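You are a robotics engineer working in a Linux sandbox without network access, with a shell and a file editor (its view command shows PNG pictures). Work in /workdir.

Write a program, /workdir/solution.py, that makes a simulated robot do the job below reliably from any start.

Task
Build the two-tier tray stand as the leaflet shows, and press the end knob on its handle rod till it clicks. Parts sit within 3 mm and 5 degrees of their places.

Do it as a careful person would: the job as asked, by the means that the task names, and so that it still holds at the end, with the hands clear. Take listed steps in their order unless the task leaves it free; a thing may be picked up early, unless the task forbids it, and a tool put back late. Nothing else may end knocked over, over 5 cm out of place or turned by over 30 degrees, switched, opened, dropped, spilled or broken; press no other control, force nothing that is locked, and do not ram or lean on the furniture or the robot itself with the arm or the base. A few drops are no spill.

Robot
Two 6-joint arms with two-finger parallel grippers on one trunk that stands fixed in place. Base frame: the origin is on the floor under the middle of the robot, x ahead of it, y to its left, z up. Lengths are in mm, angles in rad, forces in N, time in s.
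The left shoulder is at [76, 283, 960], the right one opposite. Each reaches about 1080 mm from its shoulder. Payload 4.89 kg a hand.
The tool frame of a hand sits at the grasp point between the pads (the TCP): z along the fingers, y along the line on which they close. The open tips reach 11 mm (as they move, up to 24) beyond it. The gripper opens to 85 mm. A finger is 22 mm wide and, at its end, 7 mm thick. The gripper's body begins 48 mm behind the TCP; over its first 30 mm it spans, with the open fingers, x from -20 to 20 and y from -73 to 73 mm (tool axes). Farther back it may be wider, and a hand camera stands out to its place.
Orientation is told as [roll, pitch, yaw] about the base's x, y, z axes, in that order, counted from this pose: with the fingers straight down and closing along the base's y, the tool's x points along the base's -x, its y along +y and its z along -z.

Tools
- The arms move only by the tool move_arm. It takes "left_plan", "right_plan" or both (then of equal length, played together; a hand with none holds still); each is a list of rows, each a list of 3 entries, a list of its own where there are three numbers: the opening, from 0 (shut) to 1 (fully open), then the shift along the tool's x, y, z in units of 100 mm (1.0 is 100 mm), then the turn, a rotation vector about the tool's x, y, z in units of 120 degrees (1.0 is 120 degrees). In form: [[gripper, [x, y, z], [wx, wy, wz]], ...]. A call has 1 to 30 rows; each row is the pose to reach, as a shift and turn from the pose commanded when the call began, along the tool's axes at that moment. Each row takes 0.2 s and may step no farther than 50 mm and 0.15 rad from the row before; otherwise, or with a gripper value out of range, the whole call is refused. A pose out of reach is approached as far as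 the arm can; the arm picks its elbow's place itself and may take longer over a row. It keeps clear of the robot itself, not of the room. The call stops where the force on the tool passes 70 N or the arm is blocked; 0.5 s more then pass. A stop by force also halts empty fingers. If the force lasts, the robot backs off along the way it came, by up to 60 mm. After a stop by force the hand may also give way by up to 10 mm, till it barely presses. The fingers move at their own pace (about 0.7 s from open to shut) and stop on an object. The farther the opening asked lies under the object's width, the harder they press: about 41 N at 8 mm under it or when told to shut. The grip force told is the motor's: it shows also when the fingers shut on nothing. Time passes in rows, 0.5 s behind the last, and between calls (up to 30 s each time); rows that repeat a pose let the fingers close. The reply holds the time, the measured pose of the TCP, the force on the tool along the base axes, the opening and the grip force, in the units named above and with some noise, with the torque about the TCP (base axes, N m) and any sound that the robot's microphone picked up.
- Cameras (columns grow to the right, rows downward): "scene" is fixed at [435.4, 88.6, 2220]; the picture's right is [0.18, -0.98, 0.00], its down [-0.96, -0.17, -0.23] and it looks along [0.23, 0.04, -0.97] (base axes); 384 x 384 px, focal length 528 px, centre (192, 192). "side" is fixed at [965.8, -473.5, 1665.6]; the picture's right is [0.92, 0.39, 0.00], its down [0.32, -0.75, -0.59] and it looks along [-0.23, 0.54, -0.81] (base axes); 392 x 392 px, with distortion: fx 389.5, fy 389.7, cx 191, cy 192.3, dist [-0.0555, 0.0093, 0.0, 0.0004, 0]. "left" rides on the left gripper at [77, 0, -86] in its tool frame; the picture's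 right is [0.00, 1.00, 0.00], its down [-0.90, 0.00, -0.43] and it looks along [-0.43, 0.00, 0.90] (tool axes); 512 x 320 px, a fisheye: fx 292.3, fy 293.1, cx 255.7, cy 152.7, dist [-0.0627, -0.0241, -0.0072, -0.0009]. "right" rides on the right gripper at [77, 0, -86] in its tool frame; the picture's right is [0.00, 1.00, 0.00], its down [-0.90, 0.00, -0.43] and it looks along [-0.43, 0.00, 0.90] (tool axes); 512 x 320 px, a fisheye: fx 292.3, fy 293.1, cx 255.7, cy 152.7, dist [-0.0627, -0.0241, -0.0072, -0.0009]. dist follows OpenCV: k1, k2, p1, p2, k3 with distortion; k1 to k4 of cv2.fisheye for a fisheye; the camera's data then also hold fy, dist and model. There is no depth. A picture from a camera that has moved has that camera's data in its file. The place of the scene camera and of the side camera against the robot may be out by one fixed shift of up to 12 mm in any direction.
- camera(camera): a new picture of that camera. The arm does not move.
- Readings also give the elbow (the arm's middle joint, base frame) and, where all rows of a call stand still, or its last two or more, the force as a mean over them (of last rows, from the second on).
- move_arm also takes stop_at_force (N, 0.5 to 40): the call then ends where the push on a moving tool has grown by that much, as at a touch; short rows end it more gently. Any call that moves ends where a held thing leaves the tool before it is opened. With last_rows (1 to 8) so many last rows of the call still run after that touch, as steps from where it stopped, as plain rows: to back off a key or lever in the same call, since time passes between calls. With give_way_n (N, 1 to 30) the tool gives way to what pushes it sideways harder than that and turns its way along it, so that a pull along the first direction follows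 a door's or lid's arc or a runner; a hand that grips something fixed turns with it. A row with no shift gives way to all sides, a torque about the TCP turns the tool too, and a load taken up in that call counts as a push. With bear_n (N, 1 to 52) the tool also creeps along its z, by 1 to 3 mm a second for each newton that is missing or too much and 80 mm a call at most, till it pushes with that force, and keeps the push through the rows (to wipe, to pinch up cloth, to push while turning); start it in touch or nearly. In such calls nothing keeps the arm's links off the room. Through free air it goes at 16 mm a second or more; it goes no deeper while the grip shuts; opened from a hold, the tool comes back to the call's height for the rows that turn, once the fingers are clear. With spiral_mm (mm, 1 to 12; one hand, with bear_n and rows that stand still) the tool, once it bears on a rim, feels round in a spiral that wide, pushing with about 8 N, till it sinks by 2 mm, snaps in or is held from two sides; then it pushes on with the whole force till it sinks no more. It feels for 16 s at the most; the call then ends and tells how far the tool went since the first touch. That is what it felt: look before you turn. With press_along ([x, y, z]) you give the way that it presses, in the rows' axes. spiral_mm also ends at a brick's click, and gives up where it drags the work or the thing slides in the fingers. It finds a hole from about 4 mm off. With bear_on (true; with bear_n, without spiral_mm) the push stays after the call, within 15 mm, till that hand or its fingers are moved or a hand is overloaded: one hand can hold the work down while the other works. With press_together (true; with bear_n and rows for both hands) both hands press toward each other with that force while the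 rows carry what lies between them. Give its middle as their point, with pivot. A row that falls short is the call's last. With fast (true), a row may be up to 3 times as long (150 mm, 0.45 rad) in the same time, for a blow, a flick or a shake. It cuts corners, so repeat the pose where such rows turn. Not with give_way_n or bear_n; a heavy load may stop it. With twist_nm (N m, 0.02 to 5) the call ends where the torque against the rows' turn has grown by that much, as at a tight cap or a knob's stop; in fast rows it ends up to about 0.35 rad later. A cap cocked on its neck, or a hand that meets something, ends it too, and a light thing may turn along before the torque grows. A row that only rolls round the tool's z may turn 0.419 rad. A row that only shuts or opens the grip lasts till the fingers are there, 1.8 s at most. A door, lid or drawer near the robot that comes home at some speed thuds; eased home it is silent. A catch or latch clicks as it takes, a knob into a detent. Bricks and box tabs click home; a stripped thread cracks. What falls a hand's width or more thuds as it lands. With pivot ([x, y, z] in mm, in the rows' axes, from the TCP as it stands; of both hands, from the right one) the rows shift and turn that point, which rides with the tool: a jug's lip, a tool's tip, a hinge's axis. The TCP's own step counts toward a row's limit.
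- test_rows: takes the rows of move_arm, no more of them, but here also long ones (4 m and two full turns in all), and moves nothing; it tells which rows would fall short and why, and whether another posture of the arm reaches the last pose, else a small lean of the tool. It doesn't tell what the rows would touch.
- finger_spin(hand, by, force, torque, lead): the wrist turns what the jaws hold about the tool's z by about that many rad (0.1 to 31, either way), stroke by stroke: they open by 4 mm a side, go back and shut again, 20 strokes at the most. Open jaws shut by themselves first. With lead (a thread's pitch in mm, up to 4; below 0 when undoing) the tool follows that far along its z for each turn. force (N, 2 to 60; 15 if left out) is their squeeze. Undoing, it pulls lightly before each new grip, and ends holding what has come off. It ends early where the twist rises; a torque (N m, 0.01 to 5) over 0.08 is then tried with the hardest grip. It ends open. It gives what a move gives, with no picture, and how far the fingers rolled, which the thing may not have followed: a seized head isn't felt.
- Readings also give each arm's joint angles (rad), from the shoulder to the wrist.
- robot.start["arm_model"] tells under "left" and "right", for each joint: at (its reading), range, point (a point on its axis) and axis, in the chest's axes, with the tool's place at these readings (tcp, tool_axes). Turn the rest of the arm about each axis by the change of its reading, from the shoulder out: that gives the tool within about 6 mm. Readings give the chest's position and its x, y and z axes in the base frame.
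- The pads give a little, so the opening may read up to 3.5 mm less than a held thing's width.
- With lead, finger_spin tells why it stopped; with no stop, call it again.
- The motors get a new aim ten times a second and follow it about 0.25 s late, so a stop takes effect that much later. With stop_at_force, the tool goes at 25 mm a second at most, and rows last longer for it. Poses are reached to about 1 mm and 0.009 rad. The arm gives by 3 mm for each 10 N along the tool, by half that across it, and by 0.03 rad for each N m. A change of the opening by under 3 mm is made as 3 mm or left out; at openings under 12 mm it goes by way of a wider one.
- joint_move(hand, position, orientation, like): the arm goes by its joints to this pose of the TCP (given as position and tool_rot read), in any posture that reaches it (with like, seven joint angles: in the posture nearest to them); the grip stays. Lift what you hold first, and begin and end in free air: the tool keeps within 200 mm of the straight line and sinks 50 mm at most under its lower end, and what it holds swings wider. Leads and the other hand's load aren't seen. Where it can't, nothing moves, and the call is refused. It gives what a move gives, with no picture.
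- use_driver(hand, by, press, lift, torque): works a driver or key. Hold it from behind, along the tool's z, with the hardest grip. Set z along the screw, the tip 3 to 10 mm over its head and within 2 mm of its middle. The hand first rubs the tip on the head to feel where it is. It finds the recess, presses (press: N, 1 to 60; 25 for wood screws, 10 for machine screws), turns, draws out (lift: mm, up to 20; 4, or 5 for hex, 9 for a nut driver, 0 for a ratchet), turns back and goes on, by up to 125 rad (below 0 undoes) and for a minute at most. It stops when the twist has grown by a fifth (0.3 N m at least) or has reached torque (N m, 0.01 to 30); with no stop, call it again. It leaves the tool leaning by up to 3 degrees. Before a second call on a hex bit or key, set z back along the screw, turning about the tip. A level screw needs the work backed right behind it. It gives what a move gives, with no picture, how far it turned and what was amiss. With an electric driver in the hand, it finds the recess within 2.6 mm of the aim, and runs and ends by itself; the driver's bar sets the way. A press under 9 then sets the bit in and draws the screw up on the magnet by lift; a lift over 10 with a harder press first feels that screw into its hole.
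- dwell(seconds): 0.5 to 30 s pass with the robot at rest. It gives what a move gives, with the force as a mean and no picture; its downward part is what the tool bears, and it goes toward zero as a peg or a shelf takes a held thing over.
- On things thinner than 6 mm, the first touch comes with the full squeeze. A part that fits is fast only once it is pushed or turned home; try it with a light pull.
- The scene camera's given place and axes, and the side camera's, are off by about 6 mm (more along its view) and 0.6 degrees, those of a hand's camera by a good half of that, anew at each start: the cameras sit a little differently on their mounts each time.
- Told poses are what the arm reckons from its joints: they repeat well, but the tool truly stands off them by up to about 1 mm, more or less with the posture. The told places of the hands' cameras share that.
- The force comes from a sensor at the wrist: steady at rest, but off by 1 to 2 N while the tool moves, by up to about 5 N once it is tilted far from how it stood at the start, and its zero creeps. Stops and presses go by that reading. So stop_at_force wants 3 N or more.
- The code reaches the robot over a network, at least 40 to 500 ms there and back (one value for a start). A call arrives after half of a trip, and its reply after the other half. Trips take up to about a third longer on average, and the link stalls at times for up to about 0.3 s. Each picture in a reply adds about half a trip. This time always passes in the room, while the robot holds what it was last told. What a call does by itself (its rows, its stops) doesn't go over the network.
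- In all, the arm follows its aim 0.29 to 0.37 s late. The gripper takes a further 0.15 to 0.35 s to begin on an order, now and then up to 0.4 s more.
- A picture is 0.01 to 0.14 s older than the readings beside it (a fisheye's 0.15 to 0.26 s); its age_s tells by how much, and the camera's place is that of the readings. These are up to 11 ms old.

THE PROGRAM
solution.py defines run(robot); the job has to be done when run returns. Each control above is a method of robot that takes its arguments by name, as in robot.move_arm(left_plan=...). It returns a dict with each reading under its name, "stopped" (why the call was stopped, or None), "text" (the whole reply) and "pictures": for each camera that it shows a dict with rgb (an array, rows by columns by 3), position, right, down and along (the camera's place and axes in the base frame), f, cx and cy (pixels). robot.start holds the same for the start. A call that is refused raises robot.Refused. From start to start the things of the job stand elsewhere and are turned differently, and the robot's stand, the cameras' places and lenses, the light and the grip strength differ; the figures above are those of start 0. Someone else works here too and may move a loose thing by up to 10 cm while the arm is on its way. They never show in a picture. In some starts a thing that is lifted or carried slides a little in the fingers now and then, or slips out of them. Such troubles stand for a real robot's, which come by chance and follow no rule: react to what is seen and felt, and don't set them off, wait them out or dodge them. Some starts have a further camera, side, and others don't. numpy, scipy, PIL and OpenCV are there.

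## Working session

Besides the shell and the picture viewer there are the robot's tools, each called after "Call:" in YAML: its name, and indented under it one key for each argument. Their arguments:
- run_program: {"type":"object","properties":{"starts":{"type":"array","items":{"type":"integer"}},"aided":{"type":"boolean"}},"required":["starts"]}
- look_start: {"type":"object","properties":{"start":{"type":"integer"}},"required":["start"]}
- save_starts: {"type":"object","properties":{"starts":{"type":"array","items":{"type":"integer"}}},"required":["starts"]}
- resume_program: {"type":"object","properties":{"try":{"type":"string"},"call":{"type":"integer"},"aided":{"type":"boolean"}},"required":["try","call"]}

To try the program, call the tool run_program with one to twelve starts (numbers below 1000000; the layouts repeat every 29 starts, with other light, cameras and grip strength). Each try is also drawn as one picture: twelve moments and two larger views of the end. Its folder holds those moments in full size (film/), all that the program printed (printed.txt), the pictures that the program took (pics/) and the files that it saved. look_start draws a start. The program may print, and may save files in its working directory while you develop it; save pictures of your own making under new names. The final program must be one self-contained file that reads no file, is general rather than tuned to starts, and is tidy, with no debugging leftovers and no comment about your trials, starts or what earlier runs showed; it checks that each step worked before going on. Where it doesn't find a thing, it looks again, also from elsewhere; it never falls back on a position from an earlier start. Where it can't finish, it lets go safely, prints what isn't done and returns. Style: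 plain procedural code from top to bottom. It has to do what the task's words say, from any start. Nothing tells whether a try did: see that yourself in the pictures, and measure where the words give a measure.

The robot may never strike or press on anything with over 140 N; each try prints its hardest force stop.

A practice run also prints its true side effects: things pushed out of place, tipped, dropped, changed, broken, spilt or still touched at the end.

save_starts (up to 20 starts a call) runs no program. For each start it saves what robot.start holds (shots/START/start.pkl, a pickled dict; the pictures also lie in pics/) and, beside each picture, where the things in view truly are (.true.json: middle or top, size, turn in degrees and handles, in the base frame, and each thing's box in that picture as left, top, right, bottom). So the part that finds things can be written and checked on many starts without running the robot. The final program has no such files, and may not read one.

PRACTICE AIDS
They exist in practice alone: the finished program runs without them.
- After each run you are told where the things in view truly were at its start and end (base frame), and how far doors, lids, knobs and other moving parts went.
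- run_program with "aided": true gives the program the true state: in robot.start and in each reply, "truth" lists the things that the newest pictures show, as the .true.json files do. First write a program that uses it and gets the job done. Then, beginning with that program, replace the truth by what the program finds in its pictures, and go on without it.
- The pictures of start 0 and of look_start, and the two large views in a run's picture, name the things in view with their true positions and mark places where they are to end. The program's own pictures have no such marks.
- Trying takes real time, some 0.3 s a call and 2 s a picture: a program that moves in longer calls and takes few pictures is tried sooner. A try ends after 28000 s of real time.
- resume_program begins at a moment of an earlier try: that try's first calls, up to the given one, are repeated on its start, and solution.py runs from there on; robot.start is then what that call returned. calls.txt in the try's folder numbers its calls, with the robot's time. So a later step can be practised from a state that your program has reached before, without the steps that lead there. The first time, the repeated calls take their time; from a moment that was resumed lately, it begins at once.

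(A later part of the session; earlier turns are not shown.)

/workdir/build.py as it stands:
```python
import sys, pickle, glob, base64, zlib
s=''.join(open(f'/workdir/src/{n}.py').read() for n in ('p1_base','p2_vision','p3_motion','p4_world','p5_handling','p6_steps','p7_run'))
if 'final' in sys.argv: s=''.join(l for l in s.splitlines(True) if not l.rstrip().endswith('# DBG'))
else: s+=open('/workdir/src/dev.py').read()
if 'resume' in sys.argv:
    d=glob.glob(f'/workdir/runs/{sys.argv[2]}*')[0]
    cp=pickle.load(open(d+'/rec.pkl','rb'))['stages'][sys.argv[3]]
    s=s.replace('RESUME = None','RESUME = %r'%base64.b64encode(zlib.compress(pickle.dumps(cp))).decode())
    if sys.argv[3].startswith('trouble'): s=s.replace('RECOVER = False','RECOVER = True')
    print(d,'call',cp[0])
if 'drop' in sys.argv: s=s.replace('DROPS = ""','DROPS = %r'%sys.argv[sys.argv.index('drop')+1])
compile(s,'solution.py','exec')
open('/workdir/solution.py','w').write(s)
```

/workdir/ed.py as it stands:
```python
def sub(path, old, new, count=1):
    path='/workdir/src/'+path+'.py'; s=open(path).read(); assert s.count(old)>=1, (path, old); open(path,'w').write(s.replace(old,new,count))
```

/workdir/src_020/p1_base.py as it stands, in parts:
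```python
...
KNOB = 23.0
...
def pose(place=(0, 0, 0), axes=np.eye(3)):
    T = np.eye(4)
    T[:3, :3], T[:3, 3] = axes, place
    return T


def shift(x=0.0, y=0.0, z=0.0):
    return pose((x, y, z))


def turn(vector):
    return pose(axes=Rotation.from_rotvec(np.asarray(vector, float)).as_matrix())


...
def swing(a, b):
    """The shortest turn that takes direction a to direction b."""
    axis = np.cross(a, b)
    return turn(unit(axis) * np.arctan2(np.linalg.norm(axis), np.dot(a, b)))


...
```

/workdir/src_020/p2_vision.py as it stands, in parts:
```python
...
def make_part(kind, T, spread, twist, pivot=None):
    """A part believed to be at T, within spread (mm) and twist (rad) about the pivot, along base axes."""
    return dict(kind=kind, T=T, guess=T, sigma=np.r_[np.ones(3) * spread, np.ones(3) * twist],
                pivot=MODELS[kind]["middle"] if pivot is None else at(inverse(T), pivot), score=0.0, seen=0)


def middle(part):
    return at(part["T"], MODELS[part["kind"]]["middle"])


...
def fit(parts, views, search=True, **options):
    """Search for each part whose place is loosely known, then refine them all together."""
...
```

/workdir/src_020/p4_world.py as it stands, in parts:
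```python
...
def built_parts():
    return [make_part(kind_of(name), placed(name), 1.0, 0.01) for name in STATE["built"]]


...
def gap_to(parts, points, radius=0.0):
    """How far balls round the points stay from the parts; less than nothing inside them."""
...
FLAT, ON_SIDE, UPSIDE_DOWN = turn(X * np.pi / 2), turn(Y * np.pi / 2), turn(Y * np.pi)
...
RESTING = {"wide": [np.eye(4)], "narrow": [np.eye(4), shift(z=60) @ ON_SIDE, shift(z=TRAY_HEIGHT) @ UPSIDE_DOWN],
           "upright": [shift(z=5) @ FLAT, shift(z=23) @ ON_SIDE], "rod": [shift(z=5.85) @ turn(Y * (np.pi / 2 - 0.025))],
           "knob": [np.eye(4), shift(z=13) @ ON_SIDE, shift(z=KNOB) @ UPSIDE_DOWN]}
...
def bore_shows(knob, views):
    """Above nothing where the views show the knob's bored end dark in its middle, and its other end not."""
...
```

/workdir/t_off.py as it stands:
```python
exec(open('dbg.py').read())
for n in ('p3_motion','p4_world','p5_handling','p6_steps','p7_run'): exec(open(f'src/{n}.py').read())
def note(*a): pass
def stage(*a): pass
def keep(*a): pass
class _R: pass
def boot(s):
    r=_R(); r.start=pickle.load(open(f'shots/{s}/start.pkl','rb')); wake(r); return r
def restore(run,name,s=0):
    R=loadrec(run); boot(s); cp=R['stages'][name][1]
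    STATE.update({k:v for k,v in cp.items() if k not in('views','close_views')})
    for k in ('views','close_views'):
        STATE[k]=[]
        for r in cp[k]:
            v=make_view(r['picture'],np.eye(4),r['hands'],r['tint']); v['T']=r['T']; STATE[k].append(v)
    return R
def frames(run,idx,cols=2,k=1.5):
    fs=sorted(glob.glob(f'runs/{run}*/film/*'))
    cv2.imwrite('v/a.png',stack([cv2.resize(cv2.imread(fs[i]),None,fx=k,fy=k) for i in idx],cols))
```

View /workdir/runs/023_start5/film.png

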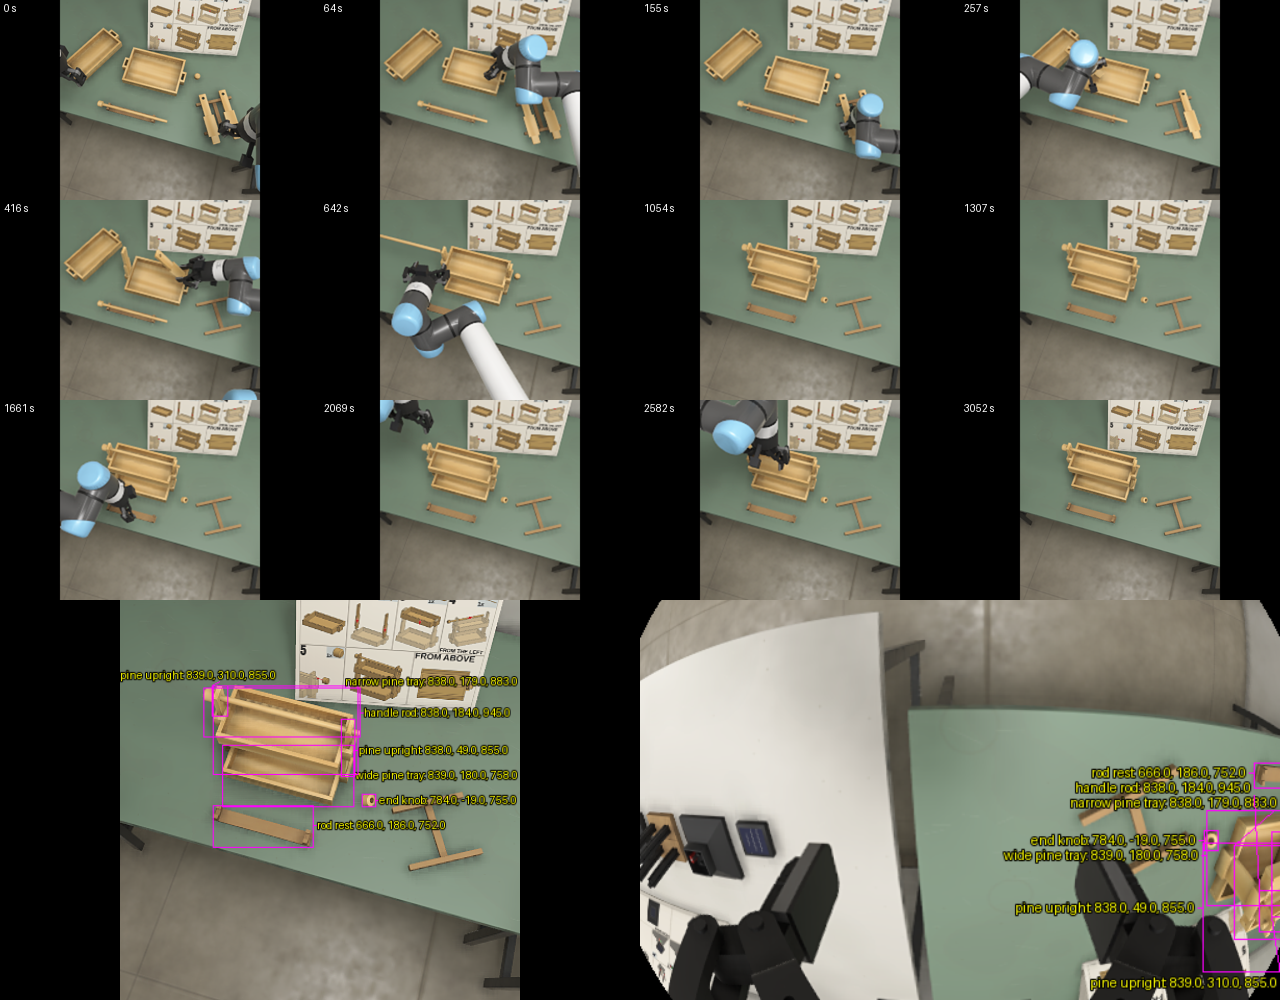

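```bash
cd /workdir && grep -vE "candidate|measured|parts |tried knob" runs/023*/log.txt | cut -c1-160 | head -30; cat src/p2_vision.py
```

```text
356/f2 === stage fetch knob t 831.50
374/f244 located knob [783.93, -19.57, 754.31] [0.19, 0.72, -0.67] [-0.94, -0.06, -0.33] 0.74
374/f244   grasp 50.00 None
389/f244   grasp 50.00 None
389/f244   grasp 8.46 (left [782.72, -24.09, 769.45] [0.08, 0.29, -0.96] [-0.25, -0.92, -0.3] 42)
389/f244 make way 60
473/f1386 TROUBLE knob no knob is to be seen 
473/f1386 === stage trouble knob 0 t 1240.10
484/f1389 === stage fetch knob t 1293.00
531/f2165 TROUBLE knob no knob is to be seen 
531/f2165 === stage trouble knob 1 t 1486.80
542/f2168 === stage fetch knob t 1538.00
590/f2920 TROUBLE knob no knob is to be seen 
590/f2920 === stage trouble knob 2 t 1735.60
601/f2923 === stage fetch knob t 1787.50
648/f3665 located knob [784.09, -17.34, 751.62] [0.02, -1.0, -0.0] [-1.0, -0.02, -0.0] 0.64
648/f3665   grasp 2.53 (right [784.34, -27.65, 765.78] [-0.01, 0.37, -0.93] [0.02, -0.93, -0.37] 42)
651/f3666   again knob [782.92, -17.62, 751.74] 0.60 41.80
653/f3667   again knob [781.99, -16.2, 752.29] 0.39 45.00
653/f3667 MOVED?
681/f4019 located knob [783.73, -18.54, 752.16] [-0.99, -0.14, -0.01] [-0.08, 0.5, 0.86] 0.63
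681/f4019   grasp 1.88 (right [767.13, -20.82, 763.07] [0.78, 0.11, -0.62] [-0.61, -0.08, -0.79] 42)
683/f4020   again knob [782.43, -18.12, 751.49] 0.46 26.50
683/f4020 MOVED?
766/f5522 TROUBLE knob no knob is to be seen 
766/f5522 === stage trouble knob 3 t 2524.30
777/f5525 === stage fetch knob t 2576.90
824/f6268 TROUBLE knob no knob is to be seen 
824/f6268 === stage trouble knob 4 t 2772.60
835/f6271 === stage fetch knob t 2824.70


# ---------------------------------------------------------------- pictures

def project(view, points):
    """Pixels of base-frame points; those that the camera cannot see land far outside the picture."""
    lens = view["lens"]
    x, y, z = np.moveaxis(at(inverse(view["T"]), points), -1, 0)
    k = lens.get("dist", np.zeros(5))
    off_axis = np.hypot(x, y) + 1e-9
    angle = np.arctan2(off_axis, z)
    if lens.get("model") == "fisheye":
        a2, limit = angle ** 2, 1.02
        scale = angle * (1 + a2 * (k[0] + a2 * (k[1] + a2 * (k[2] + a2 * k[3])))) / off_axis
    else:
        r2, limit = np.tan(angle) ** 2, 0.8
        scale = (1 + r2 * (k[0] + r2 * k[1])) / np.maximum(z, 1e-6)
    pixels = np.stack([lens["f"] * x * scale + lens["cx"], lens.get("fy", lens["f"]) * y * scale + lens["cy"]], -1)
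    return np.where((angle < limit)[..., None], pixels, -1000.0)


def in_picture(view, pixels, margin=4):
    rows, columns = view["rgb"].shape[:2]
    return np.all((pixels > margin) & (pixels < np.array([columns, rows]) - 1 - margin), -1)


def read_pixels(image, pixels):
    return cv2.remap(image, pixels.astype(np.float32), None, cv2.INTER_LINEAR, borderMode=cv2.BORDER_REPLICATE)


def make_view(picture, mount, hands, tint=None):
    """A picture with its camera, the hands that hide things in it, and its maps of wood and table."""
    rgb = picture["rgb"].astype(np.float32)
    smooth = cv2.GaussianBlur(rgb, (0, 0), 0.7)
    red, green, blue = np.moveaxis(np.log(smooth + 6), -1, 0)
    lit = smooth[..., 1] > 50
    if tint is None:
        greenish = lit & (blue < green) & (smooth[..., 1] < 240)
        table = greenish & (red - green < np.percentile((red - green)[greenish], 30))
        tint = np.float32([np.median((red - green)[table]), np.median((red - blue)[table])])
    redder, warmer = red - green - tint[0], red - blue - tint[1]
    glare = np.clip((smooth[..., 0] - 235) / 15, 0, 1)
    wood = np.clip((warmer - 0.2 + 0.14 * glare) / (0.14 - 0.08 * glare), 0, 1)
    table = np.clip((0.12 - redder) / 0.06, 0, 1) * lit * (1 - glare)
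    warm = np.clip((warmer - 0.03 + 0.05 * glare) / 0.07, 0, 1) * (1 - table)
    around = cv2.blur(table * green, (121, 121)) + 0.01 * np.median(green[table > 0.5])
    pale = wood * np.clip((green - around / (cv2.blur(table, (121, 121)) + 0.01) + 0.1) / 0.2, 0, 1)
    axes = np.column_stack([picture[name] for name in ("right", "down", "along")])
    told = pose(picture["position"], Rotation.from_matrix(axes).as_matrix())
    return dict(rgb=rgb, wood=wood, warm=warm, pale=pale, table=table, tint=tint, T=told @ mount, hands=hands,
                lens={k: v for k, v in picture.items() if k != "rgb"})


def crosses_boxes(T, boxes, points, eye, margin):
    """Which sight lines from the points to the eye pass through boxes given in the frame T."""
    back = inverse(T)
    start = at(back, points)
    way = at(back, eye) - start + 1e-9
    hit = np.zeros(len(points), bool)
    for corners in boxes:
        a = (np.min(corners, 0) - margin - start) / way
        b = (np.max(corners, 0) + margin - start) / way
        hit |= np.maximum(np.minimum(a, b).max(1), 0) < np.minimum(np.maximum(a, b).min(1), 1)
    return hit


def crosses_barrels(T, barrels, points, eye):
    back = inverse(T)
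    start = at(back, points)
    way = at(back, eye) - start + 1e-9
    hit = np.zeros(len(points), bool)
    for low, high, radius in barrels:
        a, b = (low + 0.1 - start[:, 2]) / way[:, 2], (high - 0.1 - start[:, 2]) / way[:, 2]
        first, last = np.maximum(np.minimum(a, b), 0), np.minimum(np.maximum(a, b), 1)
        nearest = np.clip(-(start[:, :2] * way[:, :2]).sum(1) / (way[:, :2] ** 2).sum(1), first, last)
        hit |= (first < last) & (np.linalg.norm(start[:, :2] + nearest[:, None] * way[:, :2], axis=1) < radius - 0.15)
    return hit


def hidden(view, points, parts):
    eye = at(view["T"])
    hit = np.zeros(len(points), bool)
    for T, opening in view["hands"]:
        hit |= crosses_boxes(T, hand_boxes(opening), points, eye, 2.5)
    for part in parts:
        model = MODELS[part["kind"]]
        if model["barrels"]:
            hit |= crosses_barrels(part["T"], model["barrels"], points, eye)
        else:
            hit |= crosses_boxes(part["T"], model["boxes"], points, eye, -0.05)
    return hit


# ---------------------------------------------------------------- fitting models to edges

def make_part(kind, T, spread, twist, pivot=None):
    """A part believed to be at T, within spread (mm) and twist (rad) about the pivot, along base axes."""
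    return dict(kind=kind, T=T, guess=T, sigma=np.r_[np.ones(3) * spread, np.ones(3) * twist],
                pivot=MODELS[kind]["middle"] if pivot is None else at(inverse(T), pivot), score=0.0, seen=0)


def middle(part):
    return at(part["T"], MODELS[part["kind"]]["middle"])


def convincing(part, ease=0.0):
    seen, score = {"knob": (12, 0.56), "rod": (30, 0.66), "upright": (40, 0.62), "stand": (80, 0.55)}.get(part["kind"], (80, 0.66))
    return part["seen"] > seen and part["score"] > score - ease


def evidence(part):
    """How much more of the part's edges the pictures bear out than they deny."""
    return part["seen"] * (part["score"] - 0.5)


def visible_edges(view, part, parts):
    """The part's edge points that show in the view, with their pixels and normals in the picture."""
    model, T = MODELS[part["kind"]], part["T"]
    eye = at(inverse(T), at(view["T"]))
    edges = list(model["edges"])
    for low, high, radius in model["barrels"]:
        aside = np.arccos(min(radius / (np.hypot(eye[0], eye[1]) + 1e-9), 1))
        for s in (-1, 1):
            out = turn(Z * (heading(eye) + s * aside))[:3, 0]
            round_it = 0.5 * np.cross(Z, out)
            edges.append(line_points(low * Z + radius * out, high * Z + radius * out, out + round_it, out - round_it))
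    line = np.concatenate([np.full(len(e), i) for i, e in enumerate(edges)])
    place, tangent, normal_a, normal_b = np.hsplit(np.vstack(edges), 4)
    facing_a, facing_b = ((n * (eye - place)).sum(1) > 0 for n in (normal_a, normal_b))
    points = at(T, place)
    pixels = project(view, points)
    keep = np.flatnonzero((facing_a | facing_b) & in_picture(view, pixels))
    keep = keep[~hidden(view, at(T, (place + 0.1 * (normal_a + normal_b))[keep]), parts)]
    points, pixels = points[keep], pixels[keep]
    slope = np.stack([(project(view, points + 0.01 * axis) - pixels) / 0.01 for axis in (X, Y, Z)], -1)
    along = np.einsum("nij,nj->ni", slope, tangent[keep] @ T[:3, :3].T)
    normal = unit(along)[:, ::-1] * (1, -1)
    outward = np.einsum("nij,nj->ni", slope, (normal_a + normal_b)[keep] @ T[:3, :3].T)
    normal *= np.where((normal * outward).sum(1) < 0, -1, 1)[:, None]
    return dict(points=points, pixels=pixels, normal=normal, gain=np.einsum("ni,nij->nj", normal, slope),
                outline=(facing_a != facing_b)[keep], line=line[keep],
                weight=np.clip(np.linalg.norm(along, axis=1), 0.05, 1.0))


def edge_strength(view, edges, offsets):
    """How much each offset along each point's normal looks like an edge of wood."""
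    normal = edges["normal"][:, None]
    across = edges["pixels"][:, None] + offsets[:, None] * normal
    sideways = normal[..., ::-1] * (1, -1)
    colour = sum(read_pixels(view["rgb"], across + s * sideways) for s in (-1.2, 0, 1.2)) / 3
    step = offsets[1] - offsets[0]
    change = np.linalg.norm(gaussian_filter1d(colour, 0.7 / step, axis=1, order=1, mode="nearest"), axis=2) / step
    wood = read_pixels(view["warm"], across - 2 * normal)
    wood = np.where(edges["outline"][:, None], wood, np.minimum(wood, read_pixels(view["warm"], across + 2 * normal)))
    level = gaussian_filter1d(colour.mean(2), 2 / step, axis=1, mode="nearest") + 40
    return change, (0.1 + 0.9 * wood) * change / (change + 0.07 * level)


def lever(edges, pivot):
    """Pixels that each edge point moves for a shift and a turn about the pivot."""
    return np.hstack([edges["gain"], np.cross(edges["points"] - pivot, edges["gain"])])


def search_pose(part, views, parts):
    """Move the part to the pose within its spread whose edges match the pictures best."""
    pivot = at(part["T"], part["pivot"])
    offsets = np.arange(-60.0, 61)
    levers, strengths = [], []
    for view in views:
        edges = visible_edges(view, part, parts)
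        if len(edges["line"]):
            weight = edges["weight"] * np.where(edges["outline"], 1.0, 0.6) / np.bincount(edges["line"])[edges["line"]] ** 0.3
            levers.append(lever(edges, pivot))
            strengths.append(edge_strength(view, edges, offsets)[1] ** 2 * weight[:, None])
    if not levers:
        return
    some = RANDOM.permutation(sum(map(len, levers)))[:500]
    levers, strengths = np.vstack(levers)[some], np.vstack(strengths)[some]
    strengths[:, [0, -1]] = 0
    steps = RANDOM.normal(size=(2500, 6)) * part["sigma"]
    for blur in (3.0, 2.5, 2.0, 1.5, 1.0, 1.0, 0.7, 0.7):
        wide = gaussian_filter1d(maximum_filter1d(strengths, 2 * int(blur / 1.5) + 1, axis=1), blur, axis=1)
        index = np.clip(steps @ levers.T + 60.5, 0, 120).astype(int)
        score = wide[np.arange(len(levers)), index].sum(1) * (1 - 0.004 * ((steps / part["sigma"]) ** 2).sum(1))
        best = steps[np.argsort(-score)[:40]]
        a, b, c = RANDOM.integers(40, size=(3, 900))
        steps = np.vstack([best, best[a] + 0.6 * (best[b] - best[c]) + RANDOM.normal(size=(900, 6)) * part["sigma"] * 0.02 * blur])
    part["T"] = moved(part["T"], best[0], pivot)


def match_edges(view, parts, reach, screens=()):
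    """For each part its visible edge points, each with the offset to the edge found and a weight."""
    found = [visible_edges(view, part, [*parts, *screens]) for part in parts]
    pixels, normal = (np.vstack([e[name] for e in found]) for name in ("pixels", "normal"))
    line = np.concatenate([e["line"] + 1000 * i for i, e in enumerate(found)])
    a, b = cKDTree(pixels).query_pairs(5.5, output_type="ndarray").T
    near = (line[a] != line[b]) & (np.abs((normal[a] * normal[b]).sum(1)) > 0.85)
    near &= np.abs(((pixels[a] - pixels[b]) * normal[a]).sum(1)) < 3.5
    crowded = np.zeros(len(line), bool)
    crowded[a[near]] = crowded[b[near]] = True
    offsets = np.arange(-8, 8.1, 0.5)
    for edges, close in zip(found, np.split(crowded, np.cumsum([len(e["line"]) for e in found])[:-1])):
        edges["offset"] = edges["strength"] = np.zeros(len(close))
        if len(close):
            change, strength = edge_strength(view, edges, offsets)
            peak = (change[:, 1:-1] >= change[:, :-2]) & (change[:, 1:-1] > change[:, 2:])
            merit = peak * strength[:, 1:-1] ** 2 * np.exp(-0.5 * (offsets[1:-1] / reach) ** 2)
            rows, i = np.arange(len(close)), merit.argmax(1) + 1
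            left, middle, right = change[rows, i - 1], change[rows, i], change[rows, i + 1]
            edges["offset"] = offsets[i] + np.clip(0.25 * (right - left) / (2 * middle - left - right + 1e-6), -0.5, 0.5)
            edges["strength"] = strength[rows, i] * (merit.max(1) > 0)
        edges["trust"] = edges["weight"] * edges["strength"] ** 2 * np.where(close, 0.25 * edges["outline"], 1.0)
    return found


def refine(parts, views, slack=(0.5, 0.002), mount_slack=(1e-3, 1e-6), reaches=(3.0, 2.0, 1.5, 1.2), screens=()):
    """Fit the parts and the cameras to the edges together.

    Each camera may be off by slack (mm, rad), all alike by mount_slack; that common part is returned.
    """
    first_view = 6 * len(parts)
    size = first_view + 6 * len(views) + 6
    sigma = np.concatenate([p["sigma"] for p in parts] + [np.repeat(slack, 3)] * len(views) + [np.repeat(mount_slack, 3)])
    state = np.zeros(size)
    for i, p in enumerate(parts):
        state[6 * i:6 * i + 6] = np.r_[at(p["T"], p["pivot"]) - at(p["guess"], p["pivot"]), turn_of(p["T"] @ inverse(p["guess"]))]
    for reach in reaches:
        blocks, errors, trusts, owners, marks = [], [], [], [], []
        for j, view in enumerate(views):
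            own = first_view + 6 * j
            step = state[own:own + 6] + state[-6:]
            view = dict(view, T=view["T"] @ pose(step[:3]) @ turn(step[3:]))
            for i, edges in enumerate(match_edges(view, parts, reach, screens)):
                block = np.zeros((len(edges["line"]), size))
                block[:, 6 * i:6 * i + 6] = lever(edges, at(parts[i]["T"], parts[i]["pivot"]))
                block[:, own:own + 6] = block[:, -6:] = -lever(edges, at(view["T"])) @ np.kron(np.eye(2), view["T"][:3, :3])
                blocks.append(block)
                errors.append(edges["offset"])
                trusts.append(edges["trust"])
                owners.append(np.full(len(block), i))
                marks.append(np.c_[edges["weight"] * np.where(edges["outline"], 1.0, 0.3), edges["strength"]])
        A, error, trust, owner, mark = map(np.concatenate, (blocks, errors, trusts, owners, marks))
        step = np.zeros(size)
        for scale in (reach, reach * 0.7, reach * 0.5, reach * 0.4):
            weight = 4 * trust / (1 + ((error - A @ step) / scale) ** 2) ** 2
            step = np.linalg.solve(A.T @ (A * weight[:, None]) + np.diag(sigma ** -2), A.T @ (weight * error) - state / sigma ** 2)
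        state += step
        for i, p in enumerate(parts):
            p["T"] = moved(p["T"], step[6 * i:6 * i + 6], at(p["T"], p["pivot"]))
    agrees = (np.abs(error - A @ step) < 1.1) & (mark[:, 1] > 0.3)
    for i, p in enumerate(parts):
        p["seen"] = mark[owner == i, 0].sum()
        p["score"] = (mark[:, 0] * agrees)[owner == i].sum() / (p["seen"] + 5)
    return pose(state[-6:-3]) @ turn(state[-3:])


def fit(parts, views, search=True, **options):
    """Search for each part whose place is loosely known, then refine them all together."""
    for part in parts:
        others = [p for p in parts if p is not part] + list(options.get("screens", ()))
        loose = max(part["sigma"][:3].max() / 1.2, part["sigma"][3:].max() / 0.02)
        if search and loose > 1:
            trials = [dict(part) for _ in range(4 if loose > 3 else 2)]
            for trial in trials[1:]:
                search_pose(trial, views, others + [trial])
            for trial in trials:
                refine([trial], views, slack=(0.8, 0.003), reaches=(2.5, 1.5), screens=others)
            part["T"] = max(trials, key=lambda p: p["score"] * (p["seen"] + 5) ** 0.3)["T"]
    return refine(parts, views, **options)


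# ---------------------------------------------------------------- searching among many poses

def direction_of(normal):
    return np.round(np.arctan2(normal[..., 1], normal[..., 0]) * 8 / np.pi).astype(int) % 8


def edge_maps(view, known):
    """For each of eight directions, a map of the edges of wood that the known parts leave unexplained."""
    smooth = cv2.GaussianBlur(view["rgb"], (0, 0), 0.8)
    down, right = np.gradient(smooth, axis=(0, 1))
    change = np.array([np.linalg.norm(right * np.cos(a) + down * np.sin(a), axis=2) for a in np.arange(8) * np.pi / 8])
    change = np.maximum(change - np.roll(change, 4, 0), 0)
    strength = (change / (change + 0.05 * (smooth.mean(2) + 40))) ** 2 * maximum_filter(view["warm"], 5)
    explained = np.zeros(strength.shape, bool)
    for part in known:
        edges = visible_edges(view, part, known)
        columns, rows = np.round(edges["pixels"]).astype(int).T
        explained[direction_of(edges["normal"]), rows, columns] = True
    strength[maximum_filter(explained, (3, 5, 5), mode="wrap")] = 0
    return gaussian_filter(maximum_filter(strength, (1, 3, 3)), (0, 1.2, 1.2))


def rate(kind, poses, view, maps):
    """For each of many poses, how well the part's edges would fall on those in the maps."""
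    if len(poses) > 10000:
        return np.concatenate([rate(kind, half, view, maps) for half in np.array_split(poses, 2)])
    edges = np.vstack(MODELS[kind]["edges"])
    place, tangent, normal_a, normal_b = np.hsplit(edges[::len(edges) // 60 + 1], 4)
    axes, origin = poses[:, :3, :3], poses[:, None, :3, 3]
    eye = (at(view["T"]) - origin) @ axes
    facing_a, facing_b = (eye[:, 0] @ n.T > (place * n).sum(1) for n in (normal_a, normal_b))
    weight, place = np.where(facing_a != facing_b, 1, 0.3 * facing_a), place + 0 * eye
    for low, high, radius in MODELS[kind]["barrels"]:
        stations = np.linspace(low + 2, high - 2, 3 + int((high - low) / 15))[:, None] * Z
        sides = np.hstack([stations + s * radius * unit(np.cross(Z, eye)) for s in (-1, 1)])
        place, weight = np.hstack([place, sides]), np.hstack([weight, np.full(sides.shape[:2], 2.0)])
        tangent = np.vstack([tangent, np.tile(Z, (sides.shape[1], 1))])
    pixels, further = (project(view, p @ axes.transpose(0, 2, 1) + origin) for p in (place, place + tangent))
    seen = in_picture(view, pixels)
    columns, rows = np.moveaxis(np.round(pixels).astype(int) * seen[..., None], -1, 0)
    return (maps[(direction_of(further - pixels) + 4) % 8, rows, columns] * seen * weight).sum(1) / weight.sum(1)


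def leaders(kind, poses, scores, count):
    """The best poses, no two of them nearly alike."""
    poses = poses[np.argsort(-scores)[:count * 40]]
    centres = poses[:, :3, :3] @ MODELS[kind]["middle"] + poses[:, :3, 3]
    likeness = np.c_[centres / 20, 3 * poses[:, :3, 2], 3 * np.abs(poses[:, :2, 0]) * (not MODELS[kind]["barrels"])]
    return poses[np.sort(np.unique(np.round(likeness), axis=0, return_index=True)[1])[:count]]


def scattered(T, pivots, steps):
    """Like moved, for many steps at once."""
    change = np.tile(np.eye(4), (len(steps), 1, 1))
    change[:, :3, :3] = Rotation.from_rotvec(steps[:, 3:]).as_matrix()
    change[:, :3, 3] = pivots + steps[:, :3] - (change[:, :3, :3] @ pivots[..., None])[..., 0]
    return change @ T


def best_fits(kind, poses, views, known, rounds=((300, 1.0), (150, 0.7), (60, 0.45), (20, 0.25))):
    """Start from many poses, improve the most promising, and return their fits to the views, best first.

    Each round keeps so many poses and varies them by a scale, most in the ways that the first view shows least.
    """
    pairs = [(view, edge_maps(view, known)) for view in views]
    for i, (count, scale) in enumerate(rounds):
        poses = leaders(kind, poses, sum(rate(kind, poses, *pair) for pair in (pairs if i else pairs[:1])), count)
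        poses = np.repeat(poses, 15000 // len(poses), 0)
        centres = poses[:, :3, :3] @ MODELS[kind]["middle"] + poses[:, :3, 3]
        sight = unit(centres - at(views[0]["T"]))
        noise = RANDOM.normal(size=(len(poses), 6)) * scale * RANDOM.random((len(poses), 1)) ** 0.5
        depth, roll = ((n * sight).sum(1, keepdims=True) * sight for n in np.hsplit(noise, 2))
        poses = scattered(poses, centres, np.c_[3 * noise[:, :3] + 12 * depth, 0.22 * noise[:, 3:] - 0.19 * roll])
    poses = leaders(kind, poses, sum(rate(kind, poses, *pair) for pair in pairs), 8)
    parts = [make_part(kind, T, 2.5, 0.1 if kind == "knob" else 0.03) for T in poses]
    for part in parts:
        fit([part], views, screens=known)
        note("  tried", kind, middle(part), part["T"][:3, 2], part["score"], part["seen"])  # DBG
    return sorted(parts, key=lambda part: -evidence(part))


# ---------------------------------------------------------------- finding parts on the table

CELL = 3.0
GRID = np.stack(np.meshgrid(np.arange(450, 1250, CELL), np.arange(-700, 900, CELL), indexing="ij"), -1)


def top_map(view, image, height, screens=()):
    """The image laid on the grid at a height, and which cells are in sight."""
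    points = np.dstack([GRID, np.full(GRID.shape[:2], height)])
    pixels = project(view, points)
    known = in_picture(view, pixels, 1)
    known[known] = ~hidden(view, points[known], screens)
    return read_pixels(image, pixels) * known, known


def wood_map(views, kind, heights, screens):
    """Seen from above: 1 where the views show wood at these heights, -1 where one shows the table."""
    total, count = np.zeros((2,) + GRID.shape[:2], np.float32)
    for view in views:
        if kind in ("upright", "rod"):
            image = view["pale"] - np.maximum(view["table"], view["wood"] - view["pale"])
        else:
            image = view["wood"] - view["table"]
        for height in heights:
            seen, known = top_map(view, image, height, screens)
            weight = known * np.where(seen < 0, 2, 1) / np.linalg.norm(GRID - at(view["T"])[:2], axis=-1).clip(250) ** 2
            total += seen * weight
            count += weight
    return total / (count + 1e-12)


def footprint(kind, T):
    """A template of the part at T seen from above: positive on it, negative in a band round it."""
    model = MODELS[kind]
    half = int(np.linalg.norm(model["middle"] * 2) / 2 / CELL) + 12 if kind not in TRAY_SIDE else 58
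    inside = np.zeros((2 * half + 1, 2 * half + 1), np.uint8)
    for box in model["boxes"]:
        cells = (at(T, box_points([box])) - at(T, model["middle"]))[:, 1::-1] / CELL + half
        cv2.fillConvexPoly(inside, cv2.convexHull(np.round(cells * 16).astype(np.int32)), 1, shift=4)
    inside = cv2.erode(inside, np.ones((2, 2), np.uint8))
    band = (cv2.distanceTransform(1 - inside, cv2.DIST_L2, 3) < 4.5) & (inside == 0)
    return (0.5 * inside / inside.sum() - 0.5 * band / band.sum()).astype(np.float32)


def candidates(views, kind, lying, count, screens):
    """The best places for a part that rests like the pose lying, turned any way about the vertical."""
    model = MODELS[kind]
    middle = at(lying, model["middle"])
    seen = wood_map(views, kind, middle[2] + np.array((-18, 18) if kind in TRAY_SIDE else (0,)), screens)
    degrees = [0] if kind == "knob" else range(0, 180 if kind in TRAY_SIDE else 360, 4)
    poses = [turn(Z * np.radians(d)) @ pose(-middle) @ lying for d in degrees]
    scores = np.array([cv2.filter2D(seen, -1, footprint(kind, T), borderType=cv2.BORDER_CONSTANT) for T in poses])
    best, found = scores.max(0), []
    while len(found) < count and best.max() > 0.4:
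        i, j = np.unravel_index(best.argmax(), best.shape)
        found.append((best[i, j], shift(*GRID[i, j], middle[2]) @ poses[scores[:, i, j].argmax()]))
        best[np.linalg.norm(GRID - GRID[i, j], axis=-1) < (30 if kind == "knob" else 70)] = 0
    return found
```

```bash
cd /workdir && python3 - <<'E'
from ed import sub
sub('p4_world','''    """The best fit of a knob near a place: on an end, on its side or leaning, with its bore where the views show it."""
    knobs, axes = [], [Z] + [turn(Z * angle)[:3, 0] for angle in np.arange(6) * np.pi / 6]
    if gap_to(built_parts(), place[None]) < 22:
        axes += [turn(Z * angle)[:3, 0] + 0.8 * Z for angle in np.arange(8) * np.pi / 4]
    for axis in axes:
        twist = (0.15, 0.15, 0.2) if 0 < axis[2] < 1 else (0.03, 0.03, 0.2)
        knob = make_part("knob", pose(place) @ swing(Z, axis) @ shift(z=-KNOB / 2), 4, twist)
        fit([knob], views, screens=built_parts())
        T = knob["T"] @ RESTING["knob"][2] if bore_shows(knob, views) < 0 else knob["T"]
        knobs.append(make_part("knob", T, 2, np.minimum(twist, 0.1)))
        fit(knobs[-1:], views, search=False, screens=built_parts())
        note("  tried knob", middle(knobs[-1]), T[:3, 2], knobs[-1]["score"], knobs[-1]["seen"], bore_shows(knobs[-1], views))  # DBG
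    return max(knobs, key=lambda knob: knob["score"])
''','''    """The best fit of a knob near a place: on an end, on its side or leaning, with its bore where the views show it."""
    flat = [Z] + [turn(Z * angle)[:3, 0] for angle in np.arange(6) * np.pi / 6]
    leaning = [turn(Z * angle)[:3, 0] + 0.9 * Z for angle in np.arange(8) * np.pi / 4]
    knobs = []
    for axes, twist in ((flat, (0.03, 0.03, 0.2)), (leaning, (0.15, 0.15, 0.2))):
        for axis in axes:
            knob = make_part("knob", pose(place) @ swing(Z, axis) @ shift(z=-KNOB / 2), 4, twist)
            fit([knob], views, screens=built_parts())
            T = knob["T"] @ UPSIDE_DOWN @ shift(z=-KNOB) if bore_shows(knob, views) < 0 else knob["T"]
            knobs.append(make_part("knob", T, 2, np.minimum(twist, 0.1)))
            fit(knobs[-1:], views, search=False, screens=built_parts())
            note("  tried knob", middle(knobs[-1]), T[:3, 2], knobs[-1]["score"], knobs[-1]["seen"], bore_shows(knobs[-1], views))  # DBG
        best = max(knobs, key=lambda knob: knob["score"])
        if not 0.35 < best["score"] < 0.72:
            break
    return best
''')
E
python3 - <<'E'
exec(open('/workdir/t_off.py').read())
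import numpy as np
print(np.allclose(UPSIDE_DOWN @ shift(z=-KNOB), RESTING["knob"][2]))
E
python3 build.py resume 017_start5 "trouble knob 0"
```

```text
True
/workdir/runs/017_start5 call 341
```

Call:
resume_program:
  try: "017_start5"
  call: 341
  aided: true

```text
start 5: the program ran to its end; ended at 1214 s after 151 calls; force stops 0; side effects: none; picture: runs/024_start5/film.png
truly, at the start (base frame, mm): wide pine tray middle [880.0, 144.0, 758.0], turned -90.0 degrees; narrow pine tray middle [887.0, 438.0, 758.0], turned -25.0 degrees; pine upright middle [731.0, -140.0, 761.0], turned -151.0 degrees; pine upright middle [775.0, -219.0, 761.0], turned -151.0 degrees; handle rod middle [666.0, 180.0, 764.0], turned -180.0 degrees; end knob middle [912.0, -49.0, 751.0], turned 131.0 degrees; batten rest middle [759.0, -177.0, 748.0], turned -61.0 degrees; rod rest middle [666.0, 186.0, 752.0], turned -90.0 degrees
truly, at the end (base frame, mm): wide pine tray middle [839.0, 180.0, 758.0], turned -90.0 degrees; narrow pine tray middle [838.0, 180.0, 883.0], turned 90.0 degrees; pine upright middle [840.0, 311.0, 855.0], turned -90.0 degrees; pine upright middle [838.0, 49.0, 855.0], turned -90.0 degrees; handle rod middle [839.0, 185.0, 945.0], turned -1.0 degrees; end knob middle [837.0, 31.0, 945.0], turned -1.0 degrees; rod rest middle [666.0, 186.0, 752.0], turned -90.0 degrees
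```

```bash
cd /workdir && python3 build.py
```

```text
(no output)
```

Call:
run_program:
  starts: [29,30,31,32,33,34,35,36,37,38,39,40]
  aided: true

```text
start 29: the program ran to its end; ended at 493 s after 281 calls; force stops 0; side effects: none; picture: runs/025_start29/film.png
truly, at the start (base frame, mm): wide pine tray middle [851.0, 130.0, 758.0], turned 66.0 degrees; narrow pine tray middle [819.0, 474.0, 758.0], turned 46.0 degrees; pine upright middle [795.0, -192.0, 761.0], turned 146.0 degrees; pine upright middle [745.0, -267.0, 761.0], turned 146.0 degrees; handle rod middle [681.0, 159.0, 764.0], turned -180.0 degrees; end knob middle [631.0, 56.0, 751.0], turned 78.0 degrees; batten rest middle [776.0, -233.0, 748.0], turned -124.0 degrees; rod rest middle [680.0, 165.0, 752.0], turned -90.0 degrees
truly, at the end (base frame, mm): wide pine tray middle [839.0, 99.0, 758.0], turned 90.0 degrees; narrow pine tray middle [839.0, 98.0, 883.0], turned 90.0 degrees; pine upright middle [839.0, -32.0, 855.0], turned -90.0 degrees; pine upright middle [840.0, 229.0, 855.0], turned -90.0 degrees; handle rod middle [840.0, 102.0, 945.0], turned 0.0 degrees; end knob middle [840.0, -52.0, 945.0], turned 0.0 degrees; batten rest middle [776.0, -233.0, 748.0], turned -124.0 degrees; rod rest middle [680.0, 165.0, 752.0], turned -90.0 degrees

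start 30: the program ran to its end; ended at 560 s after 280 calls; force stops 0; side effects: none; picture: runs/025_start30/film.png
truly, at the start (base frame, mm): wide pine tray middle [831.0, 17.0, 758.0], turned -78.0 degrees; narrow pine tray middle [802.0, 345.0, 758.0], turned 48.0 degrees; pine upright middle [773.0, -302.0, 761.0], turned -171.0 degrees; pine upright middle [787.0, -391.0, 761.0], turned -171.0 degrees; handle rod middle [675.0, -61.0, 764.0], turned 176.0 degrees; end knob middle [798.0, -180.0, 751.0], turned -80.0 degrees; batten rest middle [786.0, -345.0, 748.0], turned -81.0 degrees; rod rest middle [675.0, -54.0, 752.0], turned -94.0 degrees
truly, at the end (base frame, mm): wide pine tray middle [839.0, 20.0, 758.0], turned -90.0 degrees; narrow pine tray middle [839.0, 19.0, 883.0], turned 90.0 degrees; pine upright middle [839.0, 150.0, 855.0], turned -90.0 degrees; pine upright middle [839.0, -111.0, 855.0], turned -90.0 degrees; handle rod middle [838.0, 24.0, 945.0], turned 0.0 degrees; end knob middle [838.0, -130.0, 945.0], turned -180.0 degrees; batten rest middle [786.0, -345.0, 748.0], turned -81.0 degrees

start 31: the program ran to its end; ended at 743 s after 358 calls; force stops 0; side effects: none; picture: runs/025_start31/film.png
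truly, at the start (base frame, mm): wide pine tray middle [852.0, 57.0, 758.0], turned -89.0 degrees; narrow pine tray middle [908.0, 395.0, 758.0], turned 1.0 degrees; pine upright middle [813.0, -236.0, 761.0], turned 174.0 degrees; pine upright middle [805.0, -325.0, 761.0], turned 174.0 degrees; handle rod middle [684.0, 75.0, 764.0], turned -169.0 degrees; end knob middle [775.0, -138.0, 751.0], turned -28.0 degrees; rod rest middle [682.0, 81.0, 752.0], turned -79.0 degrees; batten rest middle [815.0, -281.0, 748.0], turned -96.0 degrees
truly, at the end (base frame, mm): wide pine tray middle [851.0, 57.0, 758.0], turned -89.0 degrees; narrow pine tray middle [851.0, 56.0, 883.0], turned 91.0 degrees; pine upright middle [849.0, 187.0, 855.0], turned -89.0 degrees; pine upright middle [854.0, -74.0, 855.0], turned -89.0 degrees; handle rod middle [851.0, 61.0, 945.0], turned 1.0 degrees; end knob middle [855.0, -93.0, 945.0], turned 1.0 degrees; batten rest middle [815.0, -281.0, 748.0], turned -96.0 degrees
narrow: the part slipped out of the left hand
knob: the part slipped out of the right hand

start 32: the program ran to its end; ended at 539 s after 271 calls; force stops 0; side effects: none; picture: runs/025_start32/film.png
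truly, at the start (base frame, mm): wide pine tray middle [818.0, 78.0, 758.0], turned -92.0 degrees; narrow pine tray middle [853.0, 515.0, 758.0], turned 45.0 degrees; pine upright middle [797.0, -175.0, 761.0], turned 164.0 degrees; pine upright middle [772.0, -262.0, 761.0], turned 164.0 degrees; handle rod middle [673.0, 191.0, 764.0], turned -171.0 degrees; end knob middle [832.0, -369.0, 751.0], turned -97.0 degrees; rod rest middle [671.0, 197.0, 752.0], turned -81.0 degrees; batten rest middle [791.0, -220.0, 748.0], turned -106.0 degrees
truly, at the end (base frame, mm): wide pine tray middle [817.0, 77.0, 758.0], turned -92.0 degrees; narrow pine tray middle [817.0, 77.0, 883.0], turned 88.0 degrees; pine upright middle [812.0, -54.0, 855.0], turned -92.0 degrees; pine upright middle [823.0, 208.0, 855.0], turned -92.0 degrees; handle rod middle [817.0, 81.0, 945.0], turned -2.0 degrees; end knob middle [811.0, -73.0, 945.0], turned 178.0 degrees; rod rest middle [671.0, 197.0, 752.0], turned -81.0 degrees; batten rest middle [791.0, -220.0, 748.0], turned -106.0 degrees

start 33: the program ran to its end; ended at 496 s after 276 calls; force stops 0; side effects: none; picture: runs/025_start33/film.png
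truly, at the start (base frame, mm): wide pine tray middle [895.0, 229.0, 758.0], turned -101.0 degrees; narrow pine tray middle [789.0, 570.0, 758.0], turned -113.0 degrees; pine upright middle [695.0, -70.0, 761.0], turned -176.0 degrees; pine upright middle [702.0, -160.0, 761.0], turned -176.0 degrees; handle rod middle [652.0, 203.0, 764.0], turned -171.0 degrees; end knob middle [723.0, 217.0, 751.0], turned -19.0 degrees; batten rest middle [705.0, -114.0, 748.0], turned -86.0 degrees; rod rest middle [651.0, 209.0, 752.0], turned -81.0 degrees
truly, at the end (base frame, mm): wide pine tray middle [850.0, 116.0, 758.0], turned -90.0 degrees; narrow pine tray middle [850.0, 115.0, 883.0], turned -90.0 degrees; pine upright middle [849.0, -16.0, 855.0], turned -90.0 degrees; pine upright middle [850.0, 246.0, 855.0], turned -90.0 degrees; handle rod middle [850.0, 120.0, 945.0], turned 0.0 degrees; end knob middle [849.0, -34.0, 945.0], turned 180.0 degrees; rod rest middle [651.0, 209.0, 752.0], turned -81.0 degrees

start 34: the program ran to its end; ended at 460 s after 278 calls; force stops 0; side effects: none; picture: runs/025_start34/film.png
truly, at the start (base frame, mm): wide pine tray middle [880.0, 144.0, 758.0], turned -90.0 degrees; narrow pine tray middle [887.0, 438.0, 758.0], turned -25.0 degrees; pine upright middle [731.0, -140.0, 761.0], turned -151.0 degrees; pine upright middle [775.0, -219.0, 761.0], turned -151.0 degrees; handle rod middle [666.0, 180.0, 764.0], turned -180.0 degrees; end knob middle [912.0, -49.0, 751.0], turned 131.0 degrees; rod rest middle [666.0, 186.0, 752.0], turned -90.0 degrees; batten rest middle [759.0, -177.0, 748.0], turned -61.0 degrees
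truly, at the end (base frame, mm): wide pine tray middle [840.0, 119.0, 758.0], turned -90.0 degrees; narrow pine tray middle [840.0, 119.0, 883.0], turned -90.0 degrees; pine upright middle [840.0, -12.0, 855.0], turned -90.0 degrees; pine upright middle [840.0, 250.0, 855.0], turned -90.0 degrees; handle rod middle [841.0, 124.0, 945.0], turned 0.0 degrees; end knob middle [840.0, -30.0, 945.0], turned 0.0 degrees; rod rest middle [666.0, 186.0, 752.0], turned -90.0 degrees

start 35: the program ran to its end; ended at 631 s after 342 calls; force stops 0; side effects: none; picture: runs/025_start35/film.png
truly, at the start (base frame, mm): wide pine tray middle [842.0, 31.0, 758.0], turned 97.0 degrees; narrow pine tray middle [829.0, 396.0, 758.0], turned -108.0 degrees; pine upright middle [786.0, -218.0, 761.0], turned 162.0 degrees; pine upright middle [758.0, -304.0, 761.0], turned 162.0 degrees; handle rod middle [678.0, 86.0, 764.0], turned 177.0 degrees; end knob middle [635.0, -131.0, 751.0], turned 10.0 degrees; rod rest middle [677.0, 92.0, 752.0], turned -93.0 degrees; batten rest middle [778.0, -263.0, 748.0], turned -108.0 degrees
truly, at the end (base frame, mm): wide pine tray middle [840.0, 90.0, 758.0], turned 90.0 degrees; narrow pine tray middle [839.0, 90.0, 883.0], turned -90.0 degrees; pine upright middle [840.0, -41.0, 855.0], turned -90.0 degrees; pine upright middle [839.0, 221.0, 855.0], turned -90.0 degrees; handle rod middle [840.0, 94.0, 945.0], turned 0.0 degrees; end knob middle [841.0, -60.0, 945.0], turned -180.0 degrees; batten rest middle [778.0, -263.0, 748.0], turned -108.0 degrees
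knob: the part slipped out of the right hand

start 36: the program ran to its end; ended at 665 s after 277 calls; force stops 0; side effects: none; picture: runs/025_start36/film.png
truly, at the start (base frame, mm): wide pine tray middle [836.0, 162.0, 758.0], turned -90.0 degrees; narrow pine tray middle [792.0, 554.0, 758.0], turned 18.0 degrees; pine upright middle [780.0, -184.0, 761.0], turned 176.0 degrees; pine upright middle [775.0, -274.0, 761.0], turned 176.0 degrees; handle rod middle [683.0, 94.0, 764.0], turned -179.0 degrees; end knob middle [825.0, -109.0, 751.0], turned 7.0 degrees; rod rest middle [683.0, 101.0, 752.0], turned -89.0 degrees; batten rest middle [784.0, -230.0, 748.0], turned -94.0 degrees
truly, at the end (base frame, mm): wide pine tray middle [836.0, 162.0, 758.0], turned -90.0 degrees; narrow pine tray middle [836.0, 161.0, 883.0], turned 90.0 degrees; pine upright middle [837.0, 31.0, 855.0], turned -90.0 degrees; pine upright middle [835.0, 292.0, 855.0], turned -90.0 degrees; handle rod middle [835.0, 166.0, 945.0], turned 0.0 degrees; end knob middle [836.0, 12.0, 945.0], turned -180.0 degrees; batten rest middle [784.0, -229.0, 748.0], turned -94.0 degrees

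start 37: the program ran to its end; ended at 558 s after 324 calls; force stops 0; side effects: none; picture: runs/025_start37/film.png
truly, at the start (base frame, mm): wide pine tray middle [884.0, 109.0, 758.0], turned -96.0 degrees; narrow pine tray middle [834.0, 501.0, 758.0], turned 135.0 degrees; pine upright middle [758.0, -115.0, 761.0], turned -172.0 degrees; pine upright middle [771.0, -204.0, 761.0], turned -172.0 degrees; handle rod middle [707.0, 126.0, 764.0], turned 176.0 degrees; end knob middle [757.0, -284.0, 751.0], turned 132.0 degrees; batten rest middle [771.0, -158.0, 748.0], turned -82.0 degrees; rod rest middle [707.0, 132.0, 752.0], turned -94.0 degrees
truly, at the end (base frame, mm): wide pine tray middle [850.0, 99.0, 758.0], turned -90.0 degrees; narrow pine tray middle [850.0, 99.0, 883.0], turned 90.0 degrees; pine upright middle [850.0, -32.0, 855.0], turned -90.0 degrees; pine upright middle [851.0, 230.0, 855.0], turned -90.0 degrees; handle rod middle [851.0, 103.0, 945.0], turned 0.0 degrees; end knob middle [850.0, -51.0, 945.0], turned 0.0 degrees
rod: the rod does not sit in its place

start 38: the program ran to its end; ended at 523 s after 276 calls; force stops 0; side effects: none; picture: runs/025_start38/film.png
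truly, at the start (base frame, mm): wide pine tray middle [929.0, 128.0, 758.0], turned -103.0 degrees; narrow pine tray middle [916.0, 505.0, 758.0], turned 144.0 degrees; pine upright middle [929.0, -175.0, 761.0], turned 177.0 degrees; pine upright middle [925.0, -265.0, 761.0], turned 177.0 degrees; handle rod middle [736.0, 158.0, 764.0], turned 179.0 degrees; end knob middle [917.0, -79.0, 751.0], turned 163.0 degrees; rod rest middle [736.0, 165.0, 752.0], turned -91.0 degrees; batten rest middle [933.0, -220.0, 748.0], turned -93.0 degrees
truly, at the end (base frame, mm): wide pine tray middle [870.0, 99.0, 758.0], turned -90.0 degrees; narrow pine tray middle [870.0, 99.0, 883.0], turned 90.0 degrees; pine upright middle [869.0, -32.0, 855.0], turned -91.0 degrees; pine upright middle [871.0, 230.0, 855.0], turned -91.0 degrees; handle rod middle [870.0, 104.0, 945.0], turned 0.0 degrees; end knob middle [869.0, -50.0, 945.0], turned 0.0 degrees

start 39: the program ran to its end; ended at 552 s after 280 calls; force stops 0; side effects: none; picture: runs/025_start39/film.png
truly, at the start (base frame, mm): wide pine tray middle [905.0, 148.0, 758.0], turned -180.0 degrees; narrow pine tray middle [897.0, 466.0, 758.0], turned -37.0 degrees; pine upright middle [918.0, -133.0, 761.0], turned -170.0 degrees; pine upright middle [934.0, -222.0, 761.0], turned -170.0 degrees; handle rod middle [705.0, 152.0, 764.0], turned 173.0 degrees; end knob middle [932.0, -29.0, 751.0], turned 133.0 degrees; rod rest middle [705.0, 158.0, 752.0], turned -97.0 degrees; batten rest middle [932.0, -177.0, 748.0], turned -80.0 degrees
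truly, at the end (base frame, mm): wide pine tray middle [840.0, 130.0, 758.0], turned -90.0 degrees; narrow pine tray middle [839.0, 130.0, 883.0], turned -90.0 degrees; pine upright middle [840.0, 261.0, 855.0], turned -90.0 degrees; pine upright middle [840.0, -1.0, 855.0], turned -90.0 degrees; handle rod middle [840.0, 135.0, 945.0], turned 0.0 degrees; end knob middle [839.0, -19.0, 945.0], turned 0.0 degrees; rod rest middle [705.0, 158.0, 752.0], turned -97.0 degrees

start 40: the program ran to its end; ended at 562 s after 310 calls; force stops 0; side effects: none; picture: runs/025_start40/film.png
truly, at the start (base frame, mm): wide pine tray middle [851.0, 21.0, 758.0], turned -72.0 degrees; narrow pine tray middle [862.0, 407.0, 758.0], turned 94.0 degrees; pine upright middle [721.0, -231.0, 761.0], turned 168.0 degrees; pine upright middle [702.0, -319.0, 761.0], turned 168.0 degrees; handle rod middle [677.0, 112.0, 764.0], turned 178.0 degrees; end knob middle [853.0, -469.0, 751.0], turned -26.0 degrees; batten rest middle [718.0, -277.0, 748.0], turned -102.0 degrees; rod rest middle [676.0, 119.0, 752.0], turned -92.0 degrees
truly, at the end (base frame, mm): wide pine tray middle [840.0, 81.0, 758.0], turned -90.0 degrees; narrow pine tray middle [840.0, 80.0, 883.0], turned 90.0 degrees; pine upright middle [840.0, 212.0, 855.0], turned -90.0 degrees; pine upright middle [840.0, -50.0, 855.0], turned -90.0 degrees; handle rod middle [840.0, 86.0, 945.0], turned 0.0 degrees; end knob middle [840.0, -68.0, 945.0], turned -180.0 degrees; batten rest middle [718.0, -276.0, 748.0], turned -102.0 degrees
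```

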